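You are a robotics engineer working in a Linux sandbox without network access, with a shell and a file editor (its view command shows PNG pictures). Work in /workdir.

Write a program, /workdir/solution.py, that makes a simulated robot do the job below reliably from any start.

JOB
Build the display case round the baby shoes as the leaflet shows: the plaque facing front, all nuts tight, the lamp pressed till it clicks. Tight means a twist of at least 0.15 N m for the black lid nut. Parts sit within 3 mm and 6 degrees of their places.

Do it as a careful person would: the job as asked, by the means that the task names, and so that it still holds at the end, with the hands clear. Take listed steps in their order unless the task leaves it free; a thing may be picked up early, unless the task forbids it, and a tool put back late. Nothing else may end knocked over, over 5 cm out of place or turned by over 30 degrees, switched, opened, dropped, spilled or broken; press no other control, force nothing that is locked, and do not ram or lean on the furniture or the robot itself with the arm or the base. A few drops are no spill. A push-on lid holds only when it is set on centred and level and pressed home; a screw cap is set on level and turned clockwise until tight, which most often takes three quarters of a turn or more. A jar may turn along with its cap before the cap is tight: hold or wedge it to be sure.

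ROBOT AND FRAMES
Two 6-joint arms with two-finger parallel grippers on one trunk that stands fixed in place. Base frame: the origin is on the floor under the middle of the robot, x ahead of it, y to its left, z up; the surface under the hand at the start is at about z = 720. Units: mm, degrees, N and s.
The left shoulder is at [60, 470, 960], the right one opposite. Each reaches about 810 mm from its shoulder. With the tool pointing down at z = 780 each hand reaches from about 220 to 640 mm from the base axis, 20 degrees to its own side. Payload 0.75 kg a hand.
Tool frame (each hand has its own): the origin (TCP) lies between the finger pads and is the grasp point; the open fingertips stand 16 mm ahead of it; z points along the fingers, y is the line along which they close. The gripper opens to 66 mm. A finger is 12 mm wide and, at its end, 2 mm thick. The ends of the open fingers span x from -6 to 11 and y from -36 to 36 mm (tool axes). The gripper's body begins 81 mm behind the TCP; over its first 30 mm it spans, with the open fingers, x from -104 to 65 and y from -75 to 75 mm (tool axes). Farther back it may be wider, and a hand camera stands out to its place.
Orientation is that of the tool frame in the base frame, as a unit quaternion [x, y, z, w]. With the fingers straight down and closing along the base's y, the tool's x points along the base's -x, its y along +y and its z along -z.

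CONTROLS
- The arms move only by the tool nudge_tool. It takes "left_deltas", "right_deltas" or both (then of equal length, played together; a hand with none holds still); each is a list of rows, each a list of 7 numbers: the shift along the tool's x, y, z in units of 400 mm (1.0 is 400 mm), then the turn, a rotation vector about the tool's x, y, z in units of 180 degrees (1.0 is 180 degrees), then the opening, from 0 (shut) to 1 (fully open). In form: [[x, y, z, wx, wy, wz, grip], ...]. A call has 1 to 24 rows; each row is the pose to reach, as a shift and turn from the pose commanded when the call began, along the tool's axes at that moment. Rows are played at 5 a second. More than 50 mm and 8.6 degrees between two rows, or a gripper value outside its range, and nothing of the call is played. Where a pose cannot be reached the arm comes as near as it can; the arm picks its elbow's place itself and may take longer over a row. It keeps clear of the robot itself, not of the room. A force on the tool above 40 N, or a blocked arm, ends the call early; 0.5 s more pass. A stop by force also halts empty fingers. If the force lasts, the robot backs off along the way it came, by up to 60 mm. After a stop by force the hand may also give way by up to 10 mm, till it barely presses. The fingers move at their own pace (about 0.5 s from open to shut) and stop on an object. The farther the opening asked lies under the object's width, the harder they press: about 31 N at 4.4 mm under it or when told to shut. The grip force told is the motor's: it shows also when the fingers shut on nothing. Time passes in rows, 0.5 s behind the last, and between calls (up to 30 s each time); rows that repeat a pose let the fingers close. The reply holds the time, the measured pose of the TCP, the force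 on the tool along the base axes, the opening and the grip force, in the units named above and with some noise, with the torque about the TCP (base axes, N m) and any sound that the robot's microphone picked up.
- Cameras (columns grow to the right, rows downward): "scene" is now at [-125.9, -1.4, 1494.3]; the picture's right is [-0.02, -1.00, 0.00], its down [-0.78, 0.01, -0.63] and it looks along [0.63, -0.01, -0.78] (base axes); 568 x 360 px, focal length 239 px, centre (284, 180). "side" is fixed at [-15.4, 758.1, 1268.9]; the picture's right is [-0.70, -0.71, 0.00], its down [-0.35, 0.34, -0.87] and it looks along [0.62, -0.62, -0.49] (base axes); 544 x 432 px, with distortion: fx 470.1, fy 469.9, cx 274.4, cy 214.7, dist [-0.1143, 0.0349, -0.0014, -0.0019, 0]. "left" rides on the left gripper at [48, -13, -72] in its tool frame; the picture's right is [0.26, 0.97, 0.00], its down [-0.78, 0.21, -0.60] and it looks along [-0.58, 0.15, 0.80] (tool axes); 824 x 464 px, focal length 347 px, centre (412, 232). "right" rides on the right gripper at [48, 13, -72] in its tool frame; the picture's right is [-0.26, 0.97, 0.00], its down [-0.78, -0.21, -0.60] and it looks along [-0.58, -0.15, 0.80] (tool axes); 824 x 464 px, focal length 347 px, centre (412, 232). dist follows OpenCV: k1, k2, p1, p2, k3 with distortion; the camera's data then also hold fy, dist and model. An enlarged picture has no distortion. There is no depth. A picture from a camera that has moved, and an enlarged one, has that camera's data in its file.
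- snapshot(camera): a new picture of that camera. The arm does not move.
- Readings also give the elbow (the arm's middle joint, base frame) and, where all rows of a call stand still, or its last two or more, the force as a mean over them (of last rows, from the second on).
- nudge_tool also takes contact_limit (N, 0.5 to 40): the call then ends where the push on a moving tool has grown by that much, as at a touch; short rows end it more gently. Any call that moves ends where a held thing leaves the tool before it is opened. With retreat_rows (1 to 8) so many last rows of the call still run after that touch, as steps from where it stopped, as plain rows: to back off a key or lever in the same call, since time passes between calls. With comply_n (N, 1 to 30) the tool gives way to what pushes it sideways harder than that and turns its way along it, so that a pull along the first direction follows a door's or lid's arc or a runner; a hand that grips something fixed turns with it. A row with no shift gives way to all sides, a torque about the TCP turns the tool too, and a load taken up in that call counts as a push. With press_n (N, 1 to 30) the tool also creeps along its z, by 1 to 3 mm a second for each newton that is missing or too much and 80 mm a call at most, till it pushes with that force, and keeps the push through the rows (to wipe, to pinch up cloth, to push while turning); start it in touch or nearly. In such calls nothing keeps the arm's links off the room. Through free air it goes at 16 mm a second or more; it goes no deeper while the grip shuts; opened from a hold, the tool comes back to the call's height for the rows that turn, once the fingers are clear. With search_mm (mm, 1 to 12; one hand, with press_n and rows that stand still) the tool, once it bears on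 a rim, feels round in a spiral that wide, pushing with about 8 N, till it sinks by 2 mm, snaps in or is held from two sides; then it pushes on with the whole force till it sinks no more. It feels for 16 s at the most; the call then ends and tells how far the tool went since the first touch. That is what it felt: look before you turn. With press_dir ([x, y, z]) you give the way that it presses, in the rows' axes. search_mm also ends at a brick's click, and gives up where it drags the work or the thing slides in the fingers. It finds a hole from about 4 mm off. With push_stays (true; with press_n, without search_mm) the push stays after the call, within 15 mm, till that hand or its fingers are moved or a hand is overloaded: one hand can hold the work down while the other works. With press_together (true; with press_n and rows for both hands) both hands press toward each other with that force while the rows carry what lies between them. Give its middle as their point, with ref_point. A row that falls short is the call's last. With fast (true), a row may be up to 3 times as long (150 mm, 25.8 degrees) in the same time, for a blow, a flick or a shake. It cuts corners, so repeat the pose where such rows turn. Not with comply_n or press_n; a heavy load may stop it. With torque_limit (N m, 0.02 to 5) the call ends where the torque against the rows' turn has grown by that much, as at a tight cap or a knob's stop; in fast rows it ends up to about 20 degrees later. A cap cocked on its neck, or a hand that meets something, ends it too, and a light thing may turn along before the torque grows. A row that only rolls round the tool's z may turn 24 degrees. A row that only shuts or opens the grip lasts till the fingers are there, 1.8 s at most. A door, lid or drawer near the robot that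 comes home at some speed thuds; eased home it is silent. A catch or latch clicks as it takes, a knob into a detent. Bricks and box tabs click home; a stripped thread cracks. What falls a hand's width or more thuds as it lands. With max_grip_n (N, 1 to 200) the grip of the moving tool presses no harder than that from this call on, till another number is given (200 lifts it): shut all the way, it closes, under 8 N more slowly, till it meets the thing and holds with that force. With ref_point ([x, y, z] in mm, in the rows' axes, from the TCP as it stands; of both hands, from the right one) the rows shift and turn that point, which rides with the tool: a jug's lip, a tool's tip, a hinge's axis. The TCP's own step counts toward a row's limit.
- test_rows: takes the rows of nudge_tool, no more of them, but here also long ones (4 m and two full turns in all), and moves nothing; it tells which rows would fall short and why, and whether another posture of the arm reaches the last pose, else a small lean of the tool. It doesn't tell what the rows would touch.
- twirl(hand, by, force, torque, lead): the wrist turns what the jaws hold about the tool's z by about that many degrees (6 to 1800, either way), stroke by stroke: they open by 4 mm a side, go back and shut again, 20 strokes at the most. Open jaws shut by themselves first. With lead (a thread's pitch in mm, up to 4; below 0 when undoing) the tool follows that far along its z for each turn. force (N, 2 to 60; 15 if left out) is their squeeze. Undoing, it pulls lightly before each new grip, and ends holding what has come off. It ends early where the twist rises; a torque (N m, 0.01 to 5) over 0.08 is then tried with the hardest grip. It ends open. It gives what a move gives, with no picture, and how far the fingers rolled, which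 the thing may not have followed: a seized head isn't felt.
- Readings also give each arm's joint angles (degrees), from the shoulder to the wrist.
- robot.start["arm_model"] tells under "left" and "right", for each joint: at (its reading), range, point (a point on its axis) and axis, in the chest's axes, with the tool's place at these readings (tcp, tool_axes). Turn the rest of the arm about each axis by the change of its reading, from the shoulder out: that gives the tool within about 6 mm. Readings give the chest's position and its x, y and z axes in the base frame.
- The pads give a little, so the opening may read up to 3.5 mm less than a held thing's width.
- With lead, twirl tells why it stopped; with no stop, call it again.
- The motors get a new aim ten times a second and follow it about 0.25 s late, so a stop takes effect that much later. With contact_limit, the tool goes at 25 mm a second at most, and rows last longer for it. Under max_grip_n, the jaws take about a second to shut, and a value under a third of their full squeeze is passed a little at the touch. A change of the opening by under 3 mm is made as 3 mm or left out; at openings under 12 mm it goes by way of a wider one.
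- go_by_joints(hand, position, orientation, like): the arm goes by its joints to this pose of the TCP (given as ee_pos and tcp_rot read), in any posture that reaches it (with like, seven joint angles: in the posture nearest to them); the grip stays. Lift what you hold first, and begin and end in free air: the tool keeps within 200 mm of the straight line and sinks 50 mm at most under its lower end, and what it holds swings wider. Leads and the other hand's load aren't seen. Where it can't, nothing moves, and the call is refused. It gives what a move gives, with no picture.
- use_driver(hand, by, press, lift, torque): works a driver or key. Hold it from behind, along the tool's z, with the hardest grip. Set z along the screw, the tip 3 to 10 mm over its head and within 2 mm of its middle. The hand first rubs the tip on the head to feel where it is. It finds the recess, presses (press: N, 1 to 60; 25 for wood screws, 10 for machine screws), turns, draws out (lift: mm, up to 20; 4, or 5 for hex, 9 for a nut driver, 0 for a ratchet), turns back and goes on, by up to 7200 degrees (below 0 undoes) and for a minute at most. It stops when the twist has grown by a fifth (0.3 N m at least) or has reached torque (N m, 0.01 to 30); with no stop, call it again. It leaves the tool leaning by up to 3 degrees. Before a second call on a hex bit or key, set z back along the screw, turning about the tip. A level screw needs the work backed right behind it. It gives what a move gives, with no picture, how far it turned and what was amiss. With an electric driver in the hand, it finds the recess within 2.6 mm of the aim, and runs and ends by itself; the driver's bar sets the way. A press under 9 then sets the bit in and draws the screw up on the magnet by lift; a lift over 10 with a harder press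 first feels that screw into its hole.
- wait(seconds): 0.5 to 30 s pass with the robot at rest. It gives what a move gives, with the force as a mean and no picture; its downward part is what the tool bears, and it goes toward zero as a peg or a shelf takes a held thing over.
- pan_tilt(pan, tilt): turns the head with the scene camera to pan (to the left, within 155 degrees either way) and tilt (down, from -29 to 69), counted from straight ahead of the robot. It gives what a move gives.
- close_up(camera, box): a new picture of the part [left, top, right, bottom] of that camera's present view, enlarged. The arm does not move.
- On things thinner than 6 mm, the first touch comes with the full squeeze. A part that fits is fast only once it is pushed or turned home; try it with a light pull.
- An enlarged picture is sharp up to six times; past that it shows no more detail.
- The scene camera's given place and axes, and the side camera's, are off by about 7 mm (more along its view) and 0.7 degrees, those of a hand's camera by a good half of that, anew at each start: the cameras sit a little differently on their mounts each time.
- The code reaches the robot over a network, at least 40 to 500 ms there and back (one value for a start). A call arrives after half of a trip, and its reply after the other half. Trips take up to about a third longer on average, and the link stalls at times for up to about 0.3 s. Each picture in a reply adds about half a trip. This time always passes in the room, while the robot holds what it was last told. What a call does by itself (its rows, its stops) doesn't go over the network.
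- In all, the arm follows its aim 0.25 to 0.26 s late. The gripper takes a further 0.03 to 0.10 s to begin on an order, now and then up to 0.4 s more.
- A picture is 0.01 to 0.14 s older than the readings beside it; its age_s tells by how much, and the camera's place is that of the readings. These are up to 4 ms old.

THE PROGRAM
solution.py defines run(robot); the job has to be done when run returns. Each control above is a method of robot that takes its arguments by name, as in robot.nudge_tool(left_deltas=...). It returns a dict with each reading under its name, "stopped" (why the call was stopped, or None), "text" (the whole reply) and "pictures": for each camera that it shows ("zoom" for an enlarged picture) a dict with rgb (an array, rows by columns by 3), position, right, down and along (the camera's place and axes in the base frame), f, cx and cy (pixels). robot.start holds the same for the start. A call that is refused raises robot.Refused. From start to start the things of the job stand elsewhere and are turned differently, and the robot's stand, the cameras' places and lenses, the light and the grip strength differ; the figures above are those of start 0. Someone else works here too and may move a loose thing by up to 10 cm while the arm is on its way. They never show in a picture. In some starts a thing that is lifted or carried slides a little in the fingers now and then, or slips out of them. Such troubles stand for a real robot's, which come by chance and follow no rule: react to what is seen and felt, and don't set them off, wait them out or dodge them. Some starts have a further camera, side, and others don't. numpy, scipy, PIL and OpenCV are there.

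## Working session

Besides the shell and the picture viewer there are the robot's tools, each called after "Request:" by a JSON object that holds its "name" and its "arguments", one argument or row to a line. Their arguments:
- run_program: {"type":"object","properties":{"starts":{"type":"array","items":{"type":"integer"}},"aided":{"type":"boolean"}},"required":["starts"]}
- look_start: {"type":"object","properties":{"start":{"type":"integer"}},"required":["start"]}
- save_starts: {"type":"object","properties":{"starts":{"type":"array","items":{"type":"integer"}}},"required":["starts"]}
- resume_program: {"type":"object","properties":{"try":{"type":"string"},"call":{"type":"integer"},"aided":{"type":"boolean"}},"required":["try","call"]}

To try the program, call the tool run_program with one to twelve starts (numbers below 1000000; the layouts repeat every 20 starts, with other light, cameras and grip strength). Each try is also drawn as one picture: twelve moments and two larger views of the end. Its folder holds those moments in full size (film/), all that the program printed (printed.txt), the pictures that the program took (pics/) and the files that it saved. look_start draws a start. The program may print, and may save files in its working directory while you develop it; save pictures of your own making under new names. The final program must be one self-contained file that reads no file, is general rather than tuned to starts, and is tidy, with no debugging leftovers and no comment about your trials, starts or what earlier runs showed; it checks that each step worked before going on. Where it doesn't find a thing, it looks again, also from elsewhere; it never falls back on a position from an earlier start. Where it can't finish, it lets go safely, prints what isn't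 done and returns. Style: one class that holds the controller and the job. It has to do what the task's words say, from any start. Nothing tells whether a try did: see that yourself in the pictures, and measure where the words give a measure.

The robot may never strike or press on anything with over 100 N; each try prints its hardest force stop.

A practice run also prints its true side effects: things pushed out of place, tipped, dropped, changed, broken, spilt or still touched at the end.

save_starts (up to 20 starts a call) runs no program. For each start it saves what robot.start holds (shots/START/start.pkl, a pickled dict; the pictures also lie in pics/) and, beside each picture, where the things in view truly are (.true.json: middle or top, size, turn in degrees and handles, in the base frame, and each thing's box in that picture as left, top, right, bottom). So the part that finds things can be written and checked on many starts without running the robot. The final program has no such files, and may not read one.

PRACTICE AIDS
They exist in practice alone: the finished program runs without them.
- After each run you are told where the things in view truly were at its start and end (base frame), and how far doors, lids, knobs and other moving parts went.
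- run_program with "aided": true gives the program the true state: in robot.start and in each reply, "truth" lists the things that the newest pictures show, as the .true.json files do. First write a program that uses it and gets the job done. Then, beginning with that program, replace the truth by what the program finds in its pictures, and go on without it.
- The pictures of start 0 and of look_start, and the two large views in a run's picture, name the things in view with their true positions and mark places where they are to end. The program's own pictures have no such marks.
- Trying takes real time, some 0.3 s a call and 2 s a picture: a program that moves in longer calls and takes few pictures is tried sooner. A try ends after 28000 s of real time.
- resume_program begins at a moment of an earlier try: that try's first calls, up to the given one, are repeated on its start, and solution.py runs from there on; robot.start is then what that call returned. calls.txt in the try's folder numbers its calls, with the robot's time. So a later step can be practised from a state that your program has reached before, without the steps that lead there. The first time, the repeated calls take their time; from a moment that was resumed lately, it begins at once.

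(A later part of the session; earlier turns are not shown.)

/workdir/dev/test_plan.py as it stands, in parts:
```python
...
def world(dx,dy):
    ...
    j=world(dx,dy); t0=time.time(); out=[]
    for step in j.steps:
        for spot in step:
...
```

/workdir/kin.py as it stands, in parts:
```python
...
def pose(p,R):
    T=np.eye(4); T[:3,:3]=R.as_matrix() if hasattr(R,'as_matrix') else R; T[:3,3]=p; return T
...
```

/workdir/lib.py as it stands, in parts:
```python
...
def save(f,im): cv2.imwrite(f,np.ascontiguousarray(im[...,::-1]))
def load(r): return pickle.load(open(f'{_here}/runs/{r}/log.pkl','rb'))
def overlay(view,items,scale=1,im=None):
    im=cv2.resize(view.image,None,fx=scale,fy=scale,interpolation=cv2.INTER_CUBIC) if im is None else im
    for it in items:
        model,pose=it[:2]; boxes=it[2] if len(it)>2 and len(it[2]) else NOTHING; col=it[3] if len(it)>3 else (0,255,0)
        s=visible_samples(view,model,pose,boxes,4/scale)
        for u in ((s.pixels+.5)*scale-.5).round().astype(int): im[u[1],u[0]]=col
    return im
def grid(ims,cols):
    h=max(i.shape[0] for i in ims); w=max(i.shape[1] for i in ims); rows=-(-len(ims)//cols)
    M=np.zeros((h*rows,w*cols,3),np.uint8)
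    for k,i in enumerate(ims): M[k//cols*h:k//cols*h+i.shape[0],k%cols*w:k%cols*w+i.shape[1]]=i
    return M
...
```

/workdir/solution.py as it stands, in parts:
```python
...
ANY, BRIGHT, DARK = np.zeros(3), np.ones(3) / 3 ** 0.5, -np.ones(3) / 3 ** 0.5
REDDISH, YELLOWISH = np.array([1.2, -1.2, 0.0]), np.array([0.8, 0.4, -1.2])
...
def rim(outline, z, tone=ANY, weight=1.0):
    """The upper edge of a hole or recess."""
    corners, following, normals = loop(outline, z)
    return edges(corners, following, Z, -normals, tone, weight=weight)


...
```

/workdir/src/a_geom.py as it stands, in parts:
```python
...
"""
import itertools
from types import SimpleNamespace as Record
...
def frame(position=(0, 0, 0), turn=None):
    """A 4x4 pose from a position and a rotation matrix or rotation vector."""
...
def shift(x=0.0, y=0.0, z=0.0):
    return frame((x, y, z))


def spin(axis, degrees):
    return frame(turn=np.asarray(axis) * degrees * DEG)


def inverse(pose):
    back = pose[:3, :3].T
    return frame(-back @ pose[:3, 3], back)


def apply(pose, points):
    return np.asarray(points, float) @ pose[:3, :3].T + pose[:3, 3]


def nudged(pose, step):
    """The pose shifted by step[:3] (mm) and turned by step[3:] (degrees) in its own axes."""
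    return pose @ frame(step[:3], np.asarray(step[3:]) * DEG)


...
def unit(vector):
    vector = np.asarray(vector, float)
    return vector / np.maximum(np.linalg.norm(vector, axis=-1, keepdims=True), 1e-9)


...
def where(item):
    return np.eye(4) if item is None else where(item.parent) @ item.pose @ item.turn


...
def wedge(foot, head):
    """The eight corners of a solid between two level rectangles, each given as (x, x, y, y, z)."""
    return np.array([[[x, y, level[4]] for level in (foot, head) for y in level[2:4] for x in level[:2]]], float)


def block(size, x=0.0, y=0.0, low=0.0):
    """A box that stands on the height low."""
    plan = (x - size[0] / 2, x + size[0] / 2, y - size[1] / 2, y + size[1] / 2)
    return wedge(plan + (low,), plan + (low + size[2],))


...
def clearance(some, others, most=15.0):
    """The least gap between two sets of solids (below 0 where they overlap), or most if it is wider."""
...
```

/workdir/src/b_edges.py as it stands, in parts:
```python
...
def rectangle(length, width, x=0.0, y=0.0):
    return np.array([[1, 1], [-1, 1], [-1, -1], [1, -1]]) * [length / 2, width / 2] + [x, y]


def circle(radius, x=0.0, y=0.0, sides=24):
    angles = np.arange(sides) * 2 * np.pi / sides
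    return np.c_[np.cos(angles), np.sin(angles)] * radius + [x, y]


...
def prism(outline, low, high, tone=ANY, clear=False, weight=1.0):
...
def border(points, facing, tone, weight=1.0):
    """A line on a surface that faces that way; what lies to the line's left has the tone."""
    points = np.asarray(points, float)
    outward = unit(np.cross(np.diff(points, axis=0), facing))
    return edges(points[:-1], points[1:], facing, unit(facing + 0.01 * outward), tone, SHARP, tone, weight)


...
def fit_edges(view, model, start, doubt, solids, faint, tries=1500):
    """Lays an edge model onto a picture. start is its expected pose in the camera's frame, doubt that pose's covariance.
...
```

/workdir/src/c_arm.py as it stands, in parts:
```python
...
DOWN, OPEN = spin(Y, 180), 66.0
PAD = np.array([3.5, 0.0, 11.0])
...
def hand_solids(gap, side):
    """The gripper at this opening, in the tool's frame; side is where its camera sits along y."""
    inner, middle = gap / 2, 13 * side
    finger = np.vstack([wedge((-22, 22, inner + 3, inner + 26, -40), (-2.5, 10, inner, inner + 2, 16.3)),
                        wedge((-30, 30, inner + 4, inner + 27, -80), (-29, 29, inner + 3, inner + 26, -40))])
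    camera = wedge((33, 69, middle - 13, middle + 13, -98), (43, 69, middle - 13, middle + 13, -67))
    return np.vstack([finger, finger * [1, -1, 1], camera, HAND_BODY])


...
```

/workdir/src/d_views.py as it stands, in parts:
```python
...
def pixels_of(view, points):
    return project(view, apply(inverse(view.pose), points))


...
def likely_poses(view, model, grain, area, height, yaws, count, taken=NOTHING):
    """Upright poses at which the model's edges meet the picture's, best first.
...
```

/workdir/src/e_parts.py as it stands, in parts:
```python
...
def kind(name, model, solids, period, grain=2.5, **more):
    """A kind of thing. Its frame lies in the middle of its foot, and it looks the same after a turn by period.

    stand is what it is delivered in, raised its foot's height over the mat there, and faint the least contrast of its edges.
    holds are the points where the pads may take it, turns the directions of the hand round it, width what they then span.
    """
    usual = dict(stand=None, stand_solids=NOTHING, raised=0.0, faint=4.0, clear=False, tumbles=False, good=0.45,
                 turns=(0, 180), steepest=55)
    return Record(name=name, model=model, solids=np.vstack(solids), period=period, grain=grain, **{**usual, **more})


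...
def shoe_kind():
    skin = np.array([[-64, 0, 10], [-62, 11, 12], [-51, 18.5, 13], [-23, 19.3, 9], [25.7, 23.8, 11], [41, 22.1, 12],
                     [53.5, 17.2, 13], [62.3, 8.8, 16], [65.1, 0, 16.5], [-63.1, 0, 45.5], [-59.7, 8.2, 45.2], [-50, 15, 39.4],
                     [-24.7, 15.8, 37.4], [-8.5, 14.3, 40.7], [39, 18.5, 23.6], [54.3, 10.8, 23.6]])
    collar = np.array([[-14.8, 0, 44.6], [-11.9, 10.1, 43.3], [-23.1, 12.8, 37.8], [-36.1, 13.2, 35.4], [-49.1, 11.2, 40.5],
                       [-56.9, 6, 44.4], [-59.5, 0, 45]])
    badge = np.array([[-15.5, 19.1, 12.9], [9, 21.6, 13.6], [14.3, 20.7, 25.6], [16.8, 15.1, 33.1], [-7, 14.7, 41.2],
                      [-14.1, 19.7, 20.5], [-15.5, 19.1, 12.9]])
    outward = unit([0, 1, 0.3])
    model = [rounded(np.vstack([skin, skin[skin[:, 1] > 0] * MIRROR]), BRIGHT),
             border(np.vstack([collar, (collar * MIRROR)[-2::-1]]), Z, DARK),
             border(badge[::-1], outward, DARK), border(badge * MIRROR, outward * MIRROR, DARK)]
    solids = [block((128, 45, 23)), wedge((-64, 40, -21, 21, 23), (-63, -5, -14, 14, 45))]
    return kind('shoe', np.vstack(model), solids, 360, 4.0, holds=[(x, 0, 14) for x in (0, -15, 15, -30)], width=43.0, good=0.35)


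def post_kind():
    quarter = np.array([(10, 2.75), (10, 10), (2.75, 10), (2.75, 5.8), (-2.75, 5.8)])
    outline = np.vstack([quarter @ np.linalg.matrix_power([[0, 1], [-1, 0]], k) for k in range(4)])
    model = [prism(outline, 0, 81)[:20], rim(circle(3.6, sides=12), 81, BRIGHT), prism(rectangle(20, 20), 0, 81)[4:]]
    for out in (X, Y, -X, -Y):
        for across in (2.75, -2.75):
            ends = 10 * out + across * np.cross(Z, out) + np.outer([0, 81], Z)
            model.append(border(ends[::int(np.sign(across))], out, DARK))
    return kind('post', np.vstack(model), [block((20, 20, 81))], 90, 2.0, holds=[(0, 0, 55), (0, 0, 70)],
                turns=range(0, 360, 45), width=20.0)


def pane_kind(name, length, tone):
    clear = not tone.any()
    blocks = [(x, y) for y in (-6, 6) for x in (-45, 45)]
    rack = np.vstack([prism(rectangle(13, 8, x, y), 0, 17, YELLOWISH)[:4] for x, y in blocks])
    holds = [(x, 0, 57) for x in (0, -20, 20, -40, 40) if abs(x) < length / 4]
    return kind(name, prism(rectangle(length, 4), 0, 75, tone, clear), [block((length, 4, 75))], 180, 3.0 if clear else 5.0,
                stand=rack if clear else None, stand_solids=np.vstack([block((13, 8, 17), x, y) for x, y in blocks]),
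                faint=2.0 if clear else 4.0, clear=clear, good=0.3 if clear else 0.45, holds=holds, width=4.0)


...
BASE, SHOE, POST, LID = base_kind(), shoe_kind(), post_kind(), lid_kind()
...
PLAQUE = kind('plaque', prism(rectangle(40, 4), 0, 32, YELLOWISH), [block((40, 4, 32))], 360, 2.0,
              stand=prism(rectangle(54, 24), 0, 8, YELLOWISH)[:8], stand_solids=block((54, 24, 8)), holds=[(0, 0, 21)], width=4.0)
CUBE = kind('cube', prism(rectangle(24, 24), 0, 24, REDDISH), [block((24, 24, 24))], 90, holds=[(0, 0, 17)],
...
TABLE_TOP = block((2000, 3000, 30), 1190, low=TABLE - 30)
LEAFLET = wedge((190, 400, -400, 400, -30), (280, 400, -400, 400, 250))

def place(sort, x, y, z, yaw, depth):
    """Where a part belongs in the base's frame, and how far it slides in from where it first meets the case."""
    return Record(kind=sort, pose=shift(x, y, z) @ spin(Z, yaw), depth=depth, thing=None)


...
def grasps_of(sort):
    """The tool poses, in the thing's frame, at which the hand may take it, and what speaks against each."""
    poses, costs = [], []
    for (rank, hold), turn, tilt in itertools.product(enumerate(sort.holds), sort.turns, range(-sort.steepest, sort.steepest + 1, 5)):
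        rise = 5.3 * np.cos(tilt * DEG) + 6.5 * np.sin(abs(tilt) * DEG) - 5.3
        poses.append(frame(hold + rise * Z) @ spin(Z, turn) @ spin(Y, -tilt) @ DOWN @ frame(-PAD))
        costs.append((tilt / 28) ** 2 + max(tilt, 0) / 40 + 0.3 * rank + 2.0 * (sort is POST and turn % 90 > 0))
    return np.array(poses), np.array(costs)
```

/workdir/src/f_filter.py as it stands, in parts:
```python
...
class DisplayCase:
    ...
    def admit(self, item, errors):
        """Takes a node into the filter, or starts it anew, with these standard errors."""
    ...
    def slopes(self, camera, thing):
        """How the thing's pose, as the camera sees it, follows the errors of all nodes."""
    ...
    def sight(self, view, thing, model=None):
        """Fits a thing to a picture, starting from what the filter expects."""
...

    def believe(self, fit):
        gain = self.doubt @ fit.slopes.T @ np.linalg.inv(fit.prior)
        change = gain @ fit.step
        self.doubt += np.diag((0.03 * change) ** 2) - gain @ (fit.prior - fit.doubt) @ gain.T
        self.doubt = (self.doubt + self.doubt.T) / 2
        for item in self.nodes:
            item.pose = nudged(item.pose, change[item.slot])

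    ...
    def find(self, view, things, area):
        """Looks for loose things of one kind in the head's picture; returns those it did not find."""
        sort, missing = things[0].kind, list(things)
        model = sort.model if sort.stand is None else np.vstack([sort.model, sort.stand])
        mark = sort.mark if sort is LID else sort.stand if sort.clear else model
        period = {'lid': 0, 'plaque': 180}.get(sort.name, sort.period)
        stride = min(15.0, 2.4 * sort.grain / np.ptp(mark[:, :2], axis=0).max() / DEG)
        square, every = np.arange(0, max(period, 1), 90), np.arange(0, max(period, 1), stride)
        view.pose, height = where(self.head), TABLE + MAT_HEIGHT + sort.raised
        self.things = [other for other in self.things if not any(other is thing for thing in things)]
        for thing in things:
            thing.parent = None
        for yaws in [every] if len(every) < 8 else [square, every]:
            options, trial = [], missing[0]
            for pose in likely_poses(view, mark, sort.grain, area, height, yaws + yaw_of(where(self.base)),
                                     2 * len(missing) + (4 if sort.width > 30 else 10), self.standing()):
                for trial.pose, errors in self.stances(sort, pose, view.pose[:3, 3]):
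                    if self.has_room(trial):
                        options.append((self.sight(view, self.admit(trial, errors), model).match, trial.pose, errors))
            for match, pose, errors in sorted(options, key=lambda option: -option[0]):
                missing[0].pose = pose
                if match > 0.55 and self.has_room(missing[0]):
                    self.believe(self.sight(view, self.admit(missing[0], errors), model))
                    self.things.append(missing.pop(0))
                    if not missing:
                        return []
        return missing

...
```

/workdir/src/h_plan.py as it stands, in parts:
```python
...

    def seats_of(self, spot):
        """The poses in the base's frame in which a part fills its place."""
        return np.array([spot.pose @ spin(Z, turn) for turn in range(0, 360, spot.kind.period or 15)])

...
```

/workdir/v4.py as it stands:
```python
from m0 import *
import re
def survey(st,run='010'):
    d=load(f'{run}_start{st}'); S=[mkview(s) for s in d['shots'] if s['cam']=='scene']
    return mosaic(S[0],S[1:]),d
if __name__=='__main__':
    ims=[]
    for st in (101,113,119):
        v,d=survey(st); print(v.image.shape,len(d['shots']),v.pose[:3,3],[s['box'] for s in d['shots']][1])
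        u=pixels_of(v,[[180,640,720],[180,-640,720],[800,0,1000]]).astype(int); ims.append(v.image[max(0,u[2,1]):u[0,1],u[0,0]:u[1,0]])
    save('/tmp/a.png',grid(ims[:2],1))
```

```bash
cd /workdir && python3 - <<'E'
s=open('src/f_filter.py').read()
s=s.replace("options.append((self.sight(view, self.admit(trial, errors), model).match, trial.pose, errors))","fit = self.sight(view, self.admit(trial, errors), model)\n                        options.append((fit.match, view.pose @ fit.pose, errors))")
s=s.replace("""                missing[0].pose = pose
""","""                missing[0].pose = pose
""")
open('src/f_filter.py','w').write(s)
s=open('src/e_parts.py').read()
s=s.replace("model = [prism(outline, 0, 81)[:20], rim(circle(3.6, sides=12), 81, BRIGHT), prism(rectangle(20, 20), 0, 81)[4:]]",
"model = [prism(outline, 0, 81, weight=2.5)[:20], rim(circle(3.6, sides=12), 81, BRIGHT, 2.5), prism(rectangle(20, 20), 0, 81)[4:]]")
open('src/e_parts.py','w').write(s)
E
python3 dev/test_survey.py | cut -c1-170
cat > x.py <<'E'
from v4 import *
S=pickle.load(open('/tmp/S.pkl','rb'))
ims=[]
for st,(v,B,off) in S.items():
    v.pose=shift(500,100,750)@inverse(B)@v.pose
    def board(lean): return apply(spin(Y,lean),[[0,210,0],[0,-210,0],[0,-210,297],[0,210,297],[0,210,0]])
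    P=board(25); M=border(P,apply(spin(Y,25),[-1,0,0]),-YELLOWISH*.7+BRIGHT*.5)
    best=[]
    for p in likely_poses(v,M,8,[(650,-100),(900,300)],720,np.arange(-24,25,3),2):
        f=fit_edges(v,M,inverse(v.pose)@p,np.diag(np.array([15,15,1,.2,6,3.])**2),NOTHING,3); best.append((f.match,v.pose@f.pose))
    m,T=max(best,key=lambda b:b[0]); C=apply(T,P[:4])
    print(st,round(m,2),C[:2].ravel(),'lean',np.degrees(np.arccos(unit(C[3]-C[0])[2])).round(1),'top',C[3])
    im=overlay(v,[(M,inverse(v.pose)@T,[],(255,0,0))]); u=pixels_of(v,C).astype(int); ims.append(im[max(0,u[:,1].min()-20):u[:,1].max()+20,u[:,0].min()-20:u[:,0].max()+20])
save('/tmp/a.png',cv2.resize(grid(ims,4),None,fx=.7,fy=.7,interpolation=cv2.INTER_AREA))
E
python3 x.py
cat > x2.py <<'E'
exec(open('dev/test_plan.py').read().split("if __name__")[0])
j=world(-100,-100); sh=[t for t in j.things if t.kind is SHOE]; sh[1].parent,sh[1].pose=j.base,j.steps[0][0].pose
g,c=grasps_of(SHOE); g=g[c.argmin()]; T=where(j.base)@j.steps[0][1].pose@g; H=apply(T,hand_solids(51,1))
for t in j.things: print(t.kind.name,[round(clearance(H[k:k+1],apply(where(t),t.kind.solids)),1) for k in range(8)]) if t.kind in(BASE,) or t.kind.name=='shoe' else 0
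E
sed -i 's/t.kind in(BASE,)/t.kind is BASE/' x2.py; python3 x2.py
```

```text
101 5.3 lost ['lamp'] off [-4.9  3.3  0. ] [0.87, 0.83, 0.86, 0.84, 0.78, 0.82, 0.86, 0.87, 0.81, 0.81, 0.72, 0.68, 0.68, 0.68, 0.93, 0.93, 0.93, 0.93, 0.88]
    shoe [ 355.3 -336.   751.4] 3.6
    shoe [ 277.2 -335.6  751.7] 3.2
    green panel [ 519.7 -369.7  766.2] 2.5
    post [497.7 -10.1 767.9] 4.1
    post [496.8 -70.1 768.8] 2.8
    post [ 499.  -190.9  766.6] 6.1
    short pane [ 450.  -370.1  766.3] 2.6
    short pane [ 414.7 -369.9  766.2] 2.5
    plaque [ 354.9 -469.9  736.5] 12.7
    nut [277.4 290.1 739.1] 3.7
    nut [277.5 237.5 738.9] 3.3
    nut [276.7 184.5 740.3] 4.7
    cube [ 328.1 -502.5  716.3] 34.1
102 6.6 lost [] off [-1.5 -5.6  0. ] [0.86, 0.84, 0.83, 0.82, 0.9, 0.75, 0.85, 0.75, 0.79, 0.78, 0.82, 0.76, 0.73, 0.68, 0.91, 0.93, 0.92, 0.92, 0.91, 0.73]
    shoe [ 405.9 -136.2  750.6] 4.7
    shoe [ 327.4 -136.1  751. ] 4.0
    green panel [ 571.  -170.4  765.3] 4.0
    lid [480.  380.1 748.5] 3.2
    long pane [ 567.4 -169.8  767.3] 34.4
    plaque [ 406.2 -268.7  735.2] 14.0
    cube [ 535.8 -360.5  704.5] 38.4
103 6.2 lost [] off [ 3.1 -2.1 -0. ] [0.86, 0.86, 0.85, 0.85, 0.77, 0.8, 0.84, 0.84, 0.8, 0.81, 0.79, 0.74, 0.72, 0.69, 0.9, 0.95, 0.94, 0.94, 0.94, 0.76]
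    shoe [ 377.2 -235.9  751.6] 3.4
    shoe [ 439.9 -236.6  750.8] 4.4
    lid [529.9 279.8 748.7] 3.0
    plaque [ 454.3 -368.2  738.6] 10.2
    nut [376.2 389.  739.8] 5.2
    nut [376.7 284.  739.1] 3.9
    nut [376.  336.3 740.1] 5.3
    cube [ 536.5 -463.   701.4] 43.9
107 5.3 lost ['cube'] off [ 1.5  2.6 -0. ] [0.86, 0.86, 0.84, 0.82, 0.76, 0.76, 0.81, 0.83, 0.81, 0.79, 0.77, 0.74, 0.71, 0.63, 0.94, 0.92, 0.92, 0.92, 0.91]
    shoe [ 355.5 -185.9  751.3] 3.8
    shoe [ 277.3 -185.8  751.5] 3.4
    green panel [ 520.3 -220.2  765.4] 3.5
    lid [430.2 330.  749. ] 3.0
    post [497.3  20.  768.7] 3.2
    short pane [ 449.8 -220.3  766.2] 2.6
    short pane [ 414.8 -220.3  765.8] 2.9
    plaque [ 354.5 -318.4  737. ] 11.6
109 6.0 lost ['lamp'] off [ 8.3 -2.9 -0. ] [0.86, 0.84, 0.86, 0.86, 0.83, 0.79, 0.85, 0.85, 0.84, 0.84, 0.75, 0.73, 0.69, 0.7, 0.95, 0.94, 0.94, 0.94, 0.84]
    shoe [ 355.3 -235.8  751.4] 3.5
    shoe [ 277.2 -235.8  751.4] 3.5
    green panel [ 519.7 -269.9  766. ] 2.7
    lid [430.  279.9 749.3] 2.6
    post [496.5 -90.1 768.9] 2.6
    post [497.7 -30.1 768.1] 4.0
    post [497.7  90.  768. ] 4.1
    post [496.6  30.  769.1] 2.5
    short pane [ 450.6 -270.4  765.2] 3.8
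    short pane [ 414.6 -270.   766. ] 2.5
    plaque [ 354.5 -368.7  736.9] 11.8
    nut [277.6 295.8 742.4] 7.5
    nut [276.2 335.9 741.4] 6.5
    nut [276.3 388.5 741.1] 6.4
    cube [ 462.  -415.6  724.9] 23.7
112 6.2 lost [] off [-2.5 -3.6 -0. ] [0.86, 0.83, 0.85, 0.83, 0.77, 0.71, 0.88, 0.85, 0.83, 0.81, 0.76, 0.75, 0.74, 0.68, 0.92, 0.94, 0.93, 0.93, 0.93, 0.89]
    shoe [ 378.2 -136.1  750.6] 4.7
    shoe [ 456.2 -136.   750.9] 4.6
    green panel [ 619.7 -170.   766. ] 2.7
    lid [529.8 380.7 748.4] 3.3
    post [598.3  10.2 767.7] 4.7
    post [598.4 130.3 767.1] 5.2
    post [598.7 190.7 766.8] 5.7
    post [596.8  69.9 769. ] 2.7
    plaque [ 457.1 -268.6  735.3] 14.5
    cube [ 424.4 -304.6  719.3] 29.9
113 5.8 lost [] off [ 4.9 11.9 -0. ] [0.86, 0.85, 0.84, 0.83, 0.82, 0.8, 0.85, 0.87, 0.84, 0.79, 0.77, 0.73, 0.73, 0.71, 0.92, 0.95, 0.95, 0.94, 0.94, 0.88]
    shoe [ 327.3 -285.9  751.3] 3.7
    shoe [ 405.1 -285.7  751.7] 3.2
    green panel [ 570.6 -320.1  765.8] 3.4
    post [546.7 -19.9 768.8] 2.8
    post [ 546.6 -140.1  768.8] 2.7
    post [547.6  40.2 768. ] 4.0
    long pane [ 566.7 -319.3  768.2] 33.7
    short pane [ 500.4 -320.3  765.5] 3.5
    short pane [ 465.  -319.9  766.1] 2.7
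    plaque [ 404.5 -418.6  737.8] 11.1
    nut [326.5 339.5 739.7] 4.7
    nut [309.4 235.2 740. ] 4.7
    nut [326.7 287.  739.5] 4.2
    cube [ 328.5 -457.4  717.5] 32.0
114 6.1 lost [] off [-5.   9.3  0. ] [0.87, 0.85, 0.84, 0.83, 0.79, 0.81, 0.87, 0.78, 0.83, 0.79, 0.7, 0.7, 0.66, 0.59, 0.95, 0.93, 0.92, 0.91, 0.91, 0.87]
    shoe [ 327.1 -335.7  751.9] 3.0
    shoe [ 405.  -335.7  752. ] 2.9
    green panel [ 570.4 -370.1  765.7] 3.3
    post [ 548.1 -190.7  767.6] 4.6
    short pane [ 500.1 -370.   766.1] 2.8
    plaque [ 404.7 -469.6  737.3] 11.9
    nut [327.5 185.  738.5] 2.8
    cube [ 375.  -473.8  722. ] 27.1
116 5.8 lost [] off [-9.   1.1 -0. ] [0.85, 0.83, 0.86, 0.84, 0.83, 0.79, 0.76, 0.84, 0.84, 0.79, 0.67, 0.67, 0.67, 0.66, 0.9, 0.92, 0.92, 0.91, 0.91, 0.88]
    shoe [ 327.1 -335.8  751.8] 3.2
    shoe [ 405.  -335.7  752. ] 2.9
    green panel [ 570.1 -370.1  765.9] 3.0
    post [547.9 -10.1 767.9] 4.2
    post [ 547.6 -130.4  768.6] 3.6
    post [ 547.2 -190.5  768.3] 3.5
    post [547.1 -70.1 768.6] 3.2
    plaque [ 404.9 -469.8  737.1] 12.3
    cube [ 342.8 -519.8  720.8] 28.8
119 5.8 lost [] off [10.7 -4.   0. ] [0.87, 0.82, 0.8, 0.77, 0.8, 0.76, 0.79, 0.77, 0.7, 0.7, 0.8, 0.73, 0.72, 0.68, 0.91, 0.94, 0.92, 0.92, 0.92, 0.8]
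    shoe [ 377.2 -186.1  752. ] 3.2
    shoe [ 455.2 -186.1  752.2] 3.1
    green panel [ 620.4 -220.4  765.7] 3.4
    lid [530.1 330.1 749. ] 2.9
    post [597.8 140.1 768.5] 3.8
    plaque [ 456.4 -318.9  736. ] 13.7
    cube [ 298.6 -296.   729. ] 4.1
101 0.79 [835.15 306.65 719.89 721.9  -97.79 720.48] lean 25.9 top [960.04 272.07 987.13]
102 0.72 [717.02 358.24 720.27 725.83 -61.67 720.4 ] lean 25.9 top [846.66 361.04 987.47]
103 0.66 [ 778.71  259.    718.51  744.83 -159.63  719.93] lean 25.4 top [905.7  249.64 986.83]
107 0.72 [ 754.88  263.8   721.79  763.54 -156.11  721.69] lean 25.9 top [884.49 266.41 989.01]
109 0.75 [ 731.45  260.55  730.76  777.32 -156.92  726.93] lean 30.9 top [883.2  274.88 985.67]
112 0.66 [730.74 334.93 723.98 770.73 -83.12 729.37] lean 29.1 top [874.35 352.02 983.39]
113 0.76 [ 734.79  294.45  719.42  785.03 -122.53  719.49] lean 25.9 top [863.37 309.99 986.69]
114 0.71 [718.92 331.37 720.62 747.61 -87.64 721.29] lean 25.9 top [848.21 340.65 987.84]
116 0.75 [734.84 331.68 730.34 722.54 -88.1  724.49] lean 29.4 top [880.6  323.8  988.99]
119 0.71 [770.27 375.66 721.46 739.92 -43.24 720.51] lean 25.1 top [895.89 365.95 990.41]
base [np.float64(5.2), 15.0, np.float64(5.2), 15.0, 15.0, 15.0, 15.0, 15.0]
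shoe [15.0, 15.0, 15.0, 15.0, 15.0, 15.0, 15.0, 15.0]
shoe [np.float64(6.5), 15.0, 15.0, 15.0, 15.0, 15.0, 15.0, 15.0]
```

View /tmp/a.png

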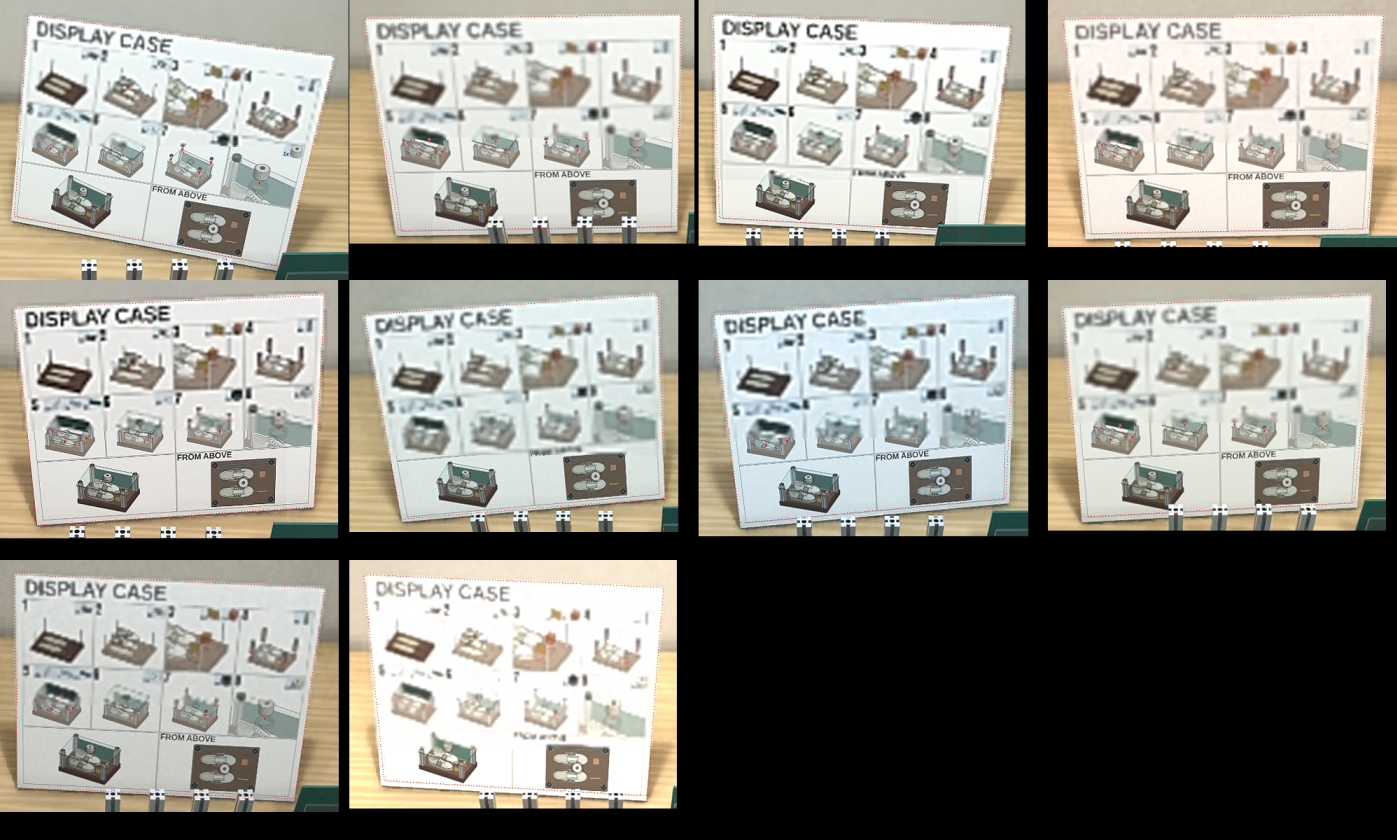

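```bash
cd /workdir && python3 - <<'E'
s=open('src/f_filter.py').read()
s=s.replace("options.append((fit.match, view.pose @ fit.pose, errors))","options.append((fit.match, nudged(trial.pose, self.gain(fit)[trial.slot] @ fit.step), errors))")
s=s.replace('''    def believe(self, fit):
        gain = self.doubt @ fit.slopes.T @ np.linalg.inv(fit.prior)
''','''    def gain(self, fit):
        return self.doubt @ fit.slopes.T @ np.linalg.inv(fit.prior)

    def believe(self, fit):
        gain = self.gain(fit)
''')
open('src/f_filter.py','w').write(s)
s=open('src/e_parts.py').read()
s=s.replace("wedge((190, 400, -400, 400, -30), (280, 400, -400, 400, 250))","wedge((205, 400, -400, 400, -30), (330, 400, -400, 400, 240))")
s=s.replace("holds = [(x, 0, 57) for x in (0, -20, 20, -40, 40) if abs(x) < length / 4]","holds = [(x, 0, 57) for x in (0, -15, 15, -30, 30, -45, 45, -60, 60) if abs(x) < length / 2 - 15]")
s=s.replace("holds=[(x, 0, 14) for x in (0, -15, 15, -30)]","holds=[(x, 0, 14) for x in (0, -15, 15, -30, 30)]")
s=s.replace("holds=[(0, 0, 21)]","holds=[(x, 0, 21) for x in (0, -10, 10)]")
s=s.replace("for (rank, hold), turn, tilt in itertools.product(enumerate(sort.holds),","for hold, turn, tilt in itertools.product(np.array(sort.holds, float),")
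s=s.replace("0.3 * rank + 2.0","np.sum((hold - sort.holds[0]) ** 2) / 700\n                     + 2.0")
s=s.replace("return Record(kind=sort, pose=shift(x, y, z) @ spin(Z, yaw), depth=depth, thing=None)","""seats = np.array([shift(x, y, z) @ spin(Z, yaw + turn) for turn in range(0, 360, sort.period or 15)])
    return Record(kind=sort, seats=seats, depth=depth, thing=None)""")
open('src/e_parts.py','w').write(s)
s=open('src/c_arm.py').read()
s=s.replace("wedge((-22, 22, inner + 3, inner + 26, -40)","wedge((-21.5, 21.5, inner + 3, inner + 25, -40)").replace("wedge((-30, 30, inner + 4, inner + 27, -80), (-29, 29, inner + 3, inner + 26, -40))","wedge((-24, 24, inner + 4, inner + 25, -80), (-29, 29, inner + 3, inner + 25.5, -40))")
open('src/c_arm.py','w').write(s)
s=open('src/h_plan.py').read()
i=s.index("    def seats_of(")
s=s[:i]+'''    def taking(self, arm, thing):
        """The hand's ways to take a thing where it stands: the strain of each grasp, and a function for its crowding."""
        sort, obstacles, at = thing.kind, self.obstacles(thing), where(thing)
        grasps, costs = grasps_of(sort)
        picks, own = at @ grasps, apply(at, sort.solids)

        @functools.cache
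        def crowding(index):
            poses = [picks[index], picks[index] @ shift(z=-35)]
            return min((self.crowding(arm, poses, opening, obstacles, own) + cost, opening)
                       for opening, cost in ((min(sort.width + 20, OPEN), 0), (sort.width + 11, 0.7)))

        return costs / 2 + np.maximum(self.strain(arm, picks), self.strain(arm, shift(z=25) @ picks)), crowding

    def setting(self, arm, thing, spot):
        """The same for setting it down at a place, for each grasp and seat."""
        grasps, costs = grasps_of(thing.kind)
        sets, obstacles = (where(self.base) @ spot.seats) @ grasps[:, None], self.obstacles(thing)

        def crowding(index, seat):
            return self.crowding(arm, [sets[index, seat], sets[index, seat] @ shift(z=-30)], thing.kind.width + 6, obstacles)

        return costs[:, None] / 2 + np.maximum(self.strain(arm, sets), self.strain(arm, shift(z=spot.depth + 12) @ sets)), crowding

    def direct_plan(self, arm, thing, spot, limit):
        """The best way for one hand to bring a thing to a place, if it costs less than limit."""
        (take, at_take), (put, at_put), best = self.taking(arm, thing), self.setting(arm, thing, spot), None
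        total = take[:, None] + put
        for index, seat in zip(*np.unravel_index(np.argsort(total, axis=None)[:600], total.shape)):
            if total[index, seat] >= limit:
                break
            cost = total[index, seat] + at_take(index)[0]
            cost += at_put(index, seat) if cost < limit else 0
            if cost < limit:
                limit, best = cost, Record(cost=cost, thing=thing, arm=arm, grasp=grasps_of(thing.kind)[0][index],
                                           opening=at_take(index)[1], spot=spot, seat=spot.seats[seat], passing=None)
        return best

    def passing_plan(self, giver, taker, thing, spot, limit):
        """The best way to take a thing with one hand and pass it to the other."""
        (take, at_take), (put, at_put) = self.taking(giver, thing), self.setting(taker, thing, spot)
        grasps, width = grasps_of(thing.kind)[0], thing.kind.width
        if min(take) + put.min() + 2 >= limit:
            return None
        take = np.array([cost + at_take(index)[0] if cost < limit else np.inf for index, cost in enumerate(take)])
        for index, seat in np.argwhere(put < limit):
            put[index, seat] += at_put(index, seat)
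        bodies = grasps[:, :3, 3] - 110 * grasps[:, :3, 2]
        total = np.where(np.linalg.norm(bodies[:, None] - bodies, axis=2) > 125, take[:, None] + put.min(1) + 2, np.inf)
        middle = frame(-np.mean(thing.kind.holds, 0))
        meetings = np.array([shift(x, y, 905) @ spin(Z, yaw) @ spin(Y, pitch) @ middle for x in (330, 380) for y in (-70, 0, 70)
                             for yaw in (-110, -90, -70, 70, 90, 110) for pitch in (-20, 0, 20)])
        for first, second in zip(*np.unravel_index(np.argsort(total, axis=None)[:1500], total.shape)):
            if total[first, second] >= limit:
                break
            giving, taking = ([apply(grasps[index] @ shift(z=-back), hand_solids(min(width + 20, OPEN), -arm.side)) for back in (0, 40)]
                              for index, arm in ((first, giver), (second, taker)))
            if clearance(giving[0], np.vstack(taking)) > 12 and clearance(giving[1], taking[0]) > 12:
                strain = sum(self.strain(arm, meetings @ grasps[index] @ shift(z=-back))
                             for index, arm in ((first, giver), (second, taker)) for back in (0, 60))
                strain += np.abs(meetings[:, 2, 0])
                if np.isfinite(strain.min()):
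                    passing = Record(arm=taker, grasp=grasps[second], meeting=meetings[strain.argmin()])
                    return Record(cost=total[first, second], thing=thing, arm=giver, grasp=grasps[first], opening=at_take(first)[1],
                                  spot=spot, seat=spot.seats[put[second].argmin()], passing=passing)
        return None

    def relay_plan(self, giver, taker, thing, spot, limit):
        """The best way to set a thing down on the mat where the other hand can fetch it."""
        if self.taking(giver, thing)[0].min() + self.setting(taker, thing, spot)[0].min() + 2.5 >= limit:
            return None
        obstacles, to_base, best = self.obstacles(thing), inverse(where(self.base)), None
        room = block((thing.kind.width + 50, thing.kind.width + 50, 10), low=3)
        spots = [where(self.mat) @ shift(x, y) for x in range(-120, 121, 24) for y in range(-384, 385, 24)]
        spots.sort(key=lambda pose: max(np.linalg.norm(pose[:2, 3] - arm.shoulder[:2]) for arm in self.arms))
        spots = itertools.islice((pose for pose in spots if clearance(apply(pose, room), obstacles) > 0), 0, 5, 2)
        home = thing.pose
        for pose, yaw in itertools.product(spots, range(0, thing.kind.period or 1, 30)):
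            thing.pose = pose @ spin(Z, yaw)
            onward = self.direct_plan(taker, thing, spot, limit - 2.5)
            thing.pose = home
            if onward is not None:
                stop = place(thing.kind, *apply(to_base, pose[:3, 3]), yaw, 0)
                first = self.direct_plan(giver, thing, stop, limit - 2.5 - onward.cost)
                if first is not None:
                    first.cost += 2.5 + onward.cost
                    limit, best = first.cost, first
        return best

    def plan(self, things, spot):
        """The best way to get one of these things to a place, or None."""
        best = None
        for planner, hands in ((self.direct_plan, 1), (self.relay_plan if spot.kind.tumbles else self.passing_plan, 2)):
            for thing, arms in itertools.product(things, itertools.permutations(self.arms, hands)):
                best = planner(*arms, thing, spot, 25.0 if best is None else best.cost) or best
        return best
'''
open('src/h_plan.py','w').write(s)
s=open('src/a_geom.py').read()
s=s.replace("import itertools","import functools\nimport itertools")
open('src/a_geom.py','w').write(s)
s=open('src/e_parts.py').read()
s=s.replace('''    poses, costs = [], []
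    for hold,''','''    if sort.grasps is not None:
        return sort.grasps
    poses, costs = [], []
    for hold,''').replace("    return np.array(poses), np.array(costs)","    sort.grasps = np.array(poses), np.array(costs)\n    return sort.grasps").replace("steepest=55)","steepest=55, grasps=None)")
open('src/e_parts.py','w').write(s)
s=open('dev/test_plan.py').read()
i=s.index("    for step in j.steps:")
s=s[:i]+'''    def nm(arm,g,k): return f"{arm.name[0]}{np.degrees(np.arcsin(g[2,0]))*-1:+.0f}{'d' if k is POST and abs(g[0,1]*g[1,1])>.3 else ''}"+(f"@{apply(g,PAD)[0]:.0f}" if abs(apply(g,PAD)[0])>1 else '')
    for step in j.steps:
        for spot in step:
          while True:
            ts=[t for t in j.things if t.kind is spot.kind and t.parent is None]; p=j.plan(ts,spot)
            if not p: out.append(spot.kind.name+':XXXX'); ts[0].parent,ts[0].pose=j.base,spot.seats[0]; break
            out.append(f"{spot.kind.name[:4]}:{nm(p.arm,p.grasp,spot.kind)}{'>'+nm(p.passing.arm,p.passing.grasp,spot.kind) if p.passing else ''}/{p.cost:.0f}")
            if p.spot is spot: p.thing.parent,p.thing.pose=j.base,p.seat; break
            p.thing.pose=where(j.base)@p.seat; out.append('RELAY')
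    print((dx,dy),round(time.time()-t0,1),' '.join(out))
'''
open('dev/test_plan.py','w').write(s)
E
python3 dev/test_survey.py | cut -c1-170; python3 dev/test_plan.py
```

```text
101 6.2 lost ['lamp'] off [-5.1  3.8  0. ] [0.87, 0.83, 0.85, 0.84, 0.78, 0.82, 0.86, 0.87, 0.81, 0.8, 0.72, 0.68, 0.68, 0.67, 0.93, 0.93, 0.93, 0.93, 0.88]
102 6.2 lost [] off [-1.6 -5.3  0. ] [0.86, 0.84, 0.83, 0.82, 0.9, 0.74, 0.85, 0.78, 0.78, 0.75, 0.83, 0.76, 0.73, 0.67, 0.92, 0.93, 0.92, 0.92, 0.91, 0.71]
    shoe [ 404.7 -135.9  752.4] 2.5
    long pane [ 567.3 -169.8  767.5] 34.3
    cube [ 510.9 -346.9  734.2] 2.7
103 7.3 lost [] off [ 3.3 -1.8 -0. ] [0.86, 0.86, 0.85, 0.84, 0.78, 0.8, 0.84, 0.84, 0.81, 0.81, 0.79, 0.74, 0.72, 0.69, 0.9, 0.95, 0.94, 0.94, 0.94, 0.74]
107 5.4 lost [] off [ 1.2  2.6 -0. ] [0.86, 0.86, 0.84, 0.81, 0.76, 0.76, 0.81, 0.83, 0.81, 0.78, 0.77, 0.74, 0.71, 0.63, 0.94, 0.0, 0.0, 0.92, 0.92, 0.82]
    shoe [ 354.8 -185.7  752.4] 2.5
    cube [ 293.6 -387.2  732.1] 5.4
109 5.9 lost ['lamp'] off [ 7.8 -2.8  0. ] [0.86, 0.84, 0.86, 0.86, 0.83, 0.79, 0.85, 0.85, 0.84, 0.84, 0.75, 0.73, 0.69, 0.69, 0.0, 0.0, 0.95, 0.94, 0.84]
    cube [ 454.5 -410.4  734.9] 10.2
112 6.3 lost [] off [-1.9 -3.5  0. ] [0.86, 0.83, 0.85, 0.83, 0.77, 0.71, 0.87, 0.85, 0.83, 0.81, 0.76, 0.75, 0.74, 0.68, 0.92, 0.9, 0.94, 0.93, 0.93, 0.89]
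    shoe [ 377.  -135.8  752.4] 2.7
    shoe [ 455.  -135.8  752.4] 2.7
113 6.4 lost [] off [ 5.8 11.6  0. ] [0.86, 0.85, 0.84, 0.83, 0.81, 0.8, 0.87, 0.87, 0.84, 0.79, 0.72, 0.73, 0.73, 0.7, 0.92, 0.95, 0.95, 0.93, 0.93, 0.88]
114 6.2 lost [] off [-4.2  9.6  0. ] [0.87, 0.85, 0.84, 0.82, 0.78, 0.8, 0.87, 0.78, 0.83, 0.79, 0.7, 0.7, 0.66, 0.58, 0.95, 0.93, 0.92, 0.91, 0.91, 0.86]
116 5.9 lost [] off [-8.2  0.9  0. ] [0.85, 0.83, 0.85, 0.84, 0.82, 0.79, 0.76, 0.84, 0.83, 0.79, 0.67, 0.67, 0.67, 0.66, 0.9, 0.0, 0.92, 0.92, 0.91, 0.87]
119 6.1 lost [] off [11.3 -4.   0. ] [0.87, 0.82, 0.8, 0.77, 0.8, 0.76, 0.79, 0.77, 0.7, 0.7, 0.8, 0.73, 0.72, 0.67, 0.91, 0.93, 0.92, 0.92, 0.92, 0.79]
    shoe [ 376.9 -186.   752.5] 2.6
    shoe [ 455.  -186.1  752.5] 2.7
(0, 0) 6.7 shoe:r-45@30>l+25/6 shoe:XXXX plaq:r-25@10/3 cube:r+0/7 RELAY cube:l-30/4 post:l+40d/7 post:l-25/2 post:l-35/3 post:l+50d/9 green panel:XXXX shor:r-30@45>l+25@-15/5 shor:r-25@15/4 long:r-35@30/5 lid:l+5/0 nut:l-35/4 nut:l+5/2 nut:l-10/3 nut:l+0/2 lamp:l+5/1
(-50, 0) 7.3 shoe:r-45@30>l+25/6 shoe:r-30@30/7 plaq:r-15@10/2 cube:r-30/4 post:l-35/3 post:l-20/1 post:l-35/3 post:l+35d/6 gree:r-25@45>l-30@-15/7 shor:r-40@45>l-15@-15/5 shor:r-10@15/2 long:r-30/2 lid:l+0/0 nut:l-30/3 nut:l+0/2 nut:l+5/2 nut:l+0/2 lamp:l+0/1
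(-50, -50) 8.8 shoe:r-30@30/5 shoe:r-20@15/4 plaq:r+0@-10/1 cube:r+15/2 post:r-40/4 post:l-20/1 post:l-30/2 post:l+35d/5 gree:r-20@45>l-35@-15/6 shor:r-40@45>l-15@-15/5 shor:r+0/1 long:r-15/1 lid:l+5/0 nut:l-40/4 nut:l+0/2 nut:l-15/3 nut:l+0/2 lamp:l+5/1
(-50, -100) 6.4 shoe:r-25@15/3 shoe:r+10@15/3 plaq:r+0@-10/1 cube:r+10/1 post:r-30/2 post:l-30/2 post:r-40/4 post:l-40/4 gree:r-25@30/4 shor:r-30@45>l-25@-15/5 shor:r+0/0 long:r+5/0 lid:l-15/1 nut:l+45/7 nut:l-10/2 nut:l-25/3 nut:l+0/2 lamp:l-20/2
(-50, -150) 5.2 shoe:r-20/2 shoe:r+5/2 plaq:r-15/1 cube:r-5/1 post:r-20/1 post:l-40/4 post:r-30/2 post:r+35d/5 gree:r-15@15/3 shor:r-35@15/5 shor:r+0/0 long:r+0/0 lid:l-25/1 nut:XXXX nut:l-15/3 nut:l-40/4 nut:l+0/2 lamp:l-25/3
(-100, 0) 6.7 shoe:l+25/4 shoe:r-20@30/5 plaq:r+5@-10/2 cube:r-20/3 post:l-25/1 post:l-10/0 post:l-20/1 post:l-35/3 gree:r-10@45>l-35@-30/6 shor:r-30@45>l-25@-15/5 shor:r-5/1 long:r-20/1 lid:l+0/0 nut:l-20/3 nut:l+0/2 nut:l+0/2 nut:l-5/2 lamp:l+0/1
(-100, -50) 7.6 shoe:r-25@15/3 shoe:r+15@15/3 plaq:r+0@-10/1 cube:r+10/1 post:r-30/2 post:l-5/0 post:l-20/1 post:l-35/3 gree:r-25@30/4 shor:r-30@45>l-25@-15/5 shor:r+0/0 long:r-10/0 lid:l+0/0 nut:l-30/3 nut:l+0/2 nut:l-10/2 nut:l+0/2 lamp:l+0/1
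(-100, -100) 6.1 shoe:r-20/2 shoe:r-5/2 plaq:r-15/1 cube:r-5/1 post:r-15/1 post:l-15/1 post:r-30/2 post:l-30/2 gree:r-15@15/2 shor:r-40@45>l-15@-15/5 shor:r+0/0 long:r+0/0 lid:l+5/0 nut:l-40/5 nut:l+0/2 nut:l-20/3 nut:l+0/2 lamp:l+5/2
(-100, -150) 5.4 shoe:r-5/1 shoe:r+0/2 plaq:r-15/1 cube:r-10/1 post:r-5/0 post:l-30/2 post:r-20/1 post:r-35/3 gree:r-5@-15/1 shor:r-25@15/3 shor:r+0/0 long:r+0/0 lid:l-15/1 nut:XXXX nut:l-10/2 nut:l-35/4 nut:l+0/2 lamp:l-20/2
(-100, -200) 3.9 shoe:r+0/1 shoe:r+0/2 plaq:r-15/1 cube:r-10/1 post:r+0/0 post:r-20/1 post:r-20/1 post:r-35/3 gree:r+0/0 shor:r-5/1 shor:r+0/0 long:r+0/0 lid:l-30/2 nut:r+25/4 nut:l-15/3 nut:l-45/5 nut:l+0/2 lamp:l-30/3
(-150, -50) 7.3 shoe:r-20/2 shoe:r+10@15/2 plaq:r+0@-10/1 cube:r+5/1 post:r-15/1 post:l+0/0 post:l+10/0 post:l-20/1 gree:r-15@-15/2 shor:r-30@45>l-25@-15/5 shor:r+0/0 long:r+5/0 lid:l+0/0 nut:l-20/3 nut:l+0/2 nut:l-5/2 nut:l-5/2 lamp:l+0/1
(-150, -100) 5.9 shoe:r+5@15/1 shoe:r+0/2 plaq:r-15/1 cube:r-10/1 post:r-5/0 post:l-5/0 post:r-20/1 post:l-20/1 gree:r-5@-15/1 shor:r-30@45>l-25@-15/5 shor:r+0/0 long:r+0/0 lid:l+0/0 nut:l-30/4 nut:l+0/2 nut:l-15/3 nut:l+0/2 lamp:l+0/1
(-150, -200) 4.1 shoe:r+0/1 shoe:r+0/2 plaq:r-15/1 cube:r-10/1 post:r+0/0 post:r-15/1 post:r-10/0 post:r-25/1 gree:r+0/0 shor:r+0/0 shor:r+0/0 long:r+0/0 lid:l-20/1 nut:r+20/4 nut:l-10/2 nut:l-40/5 nut:l+0/2 lamp:r-5/2
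```

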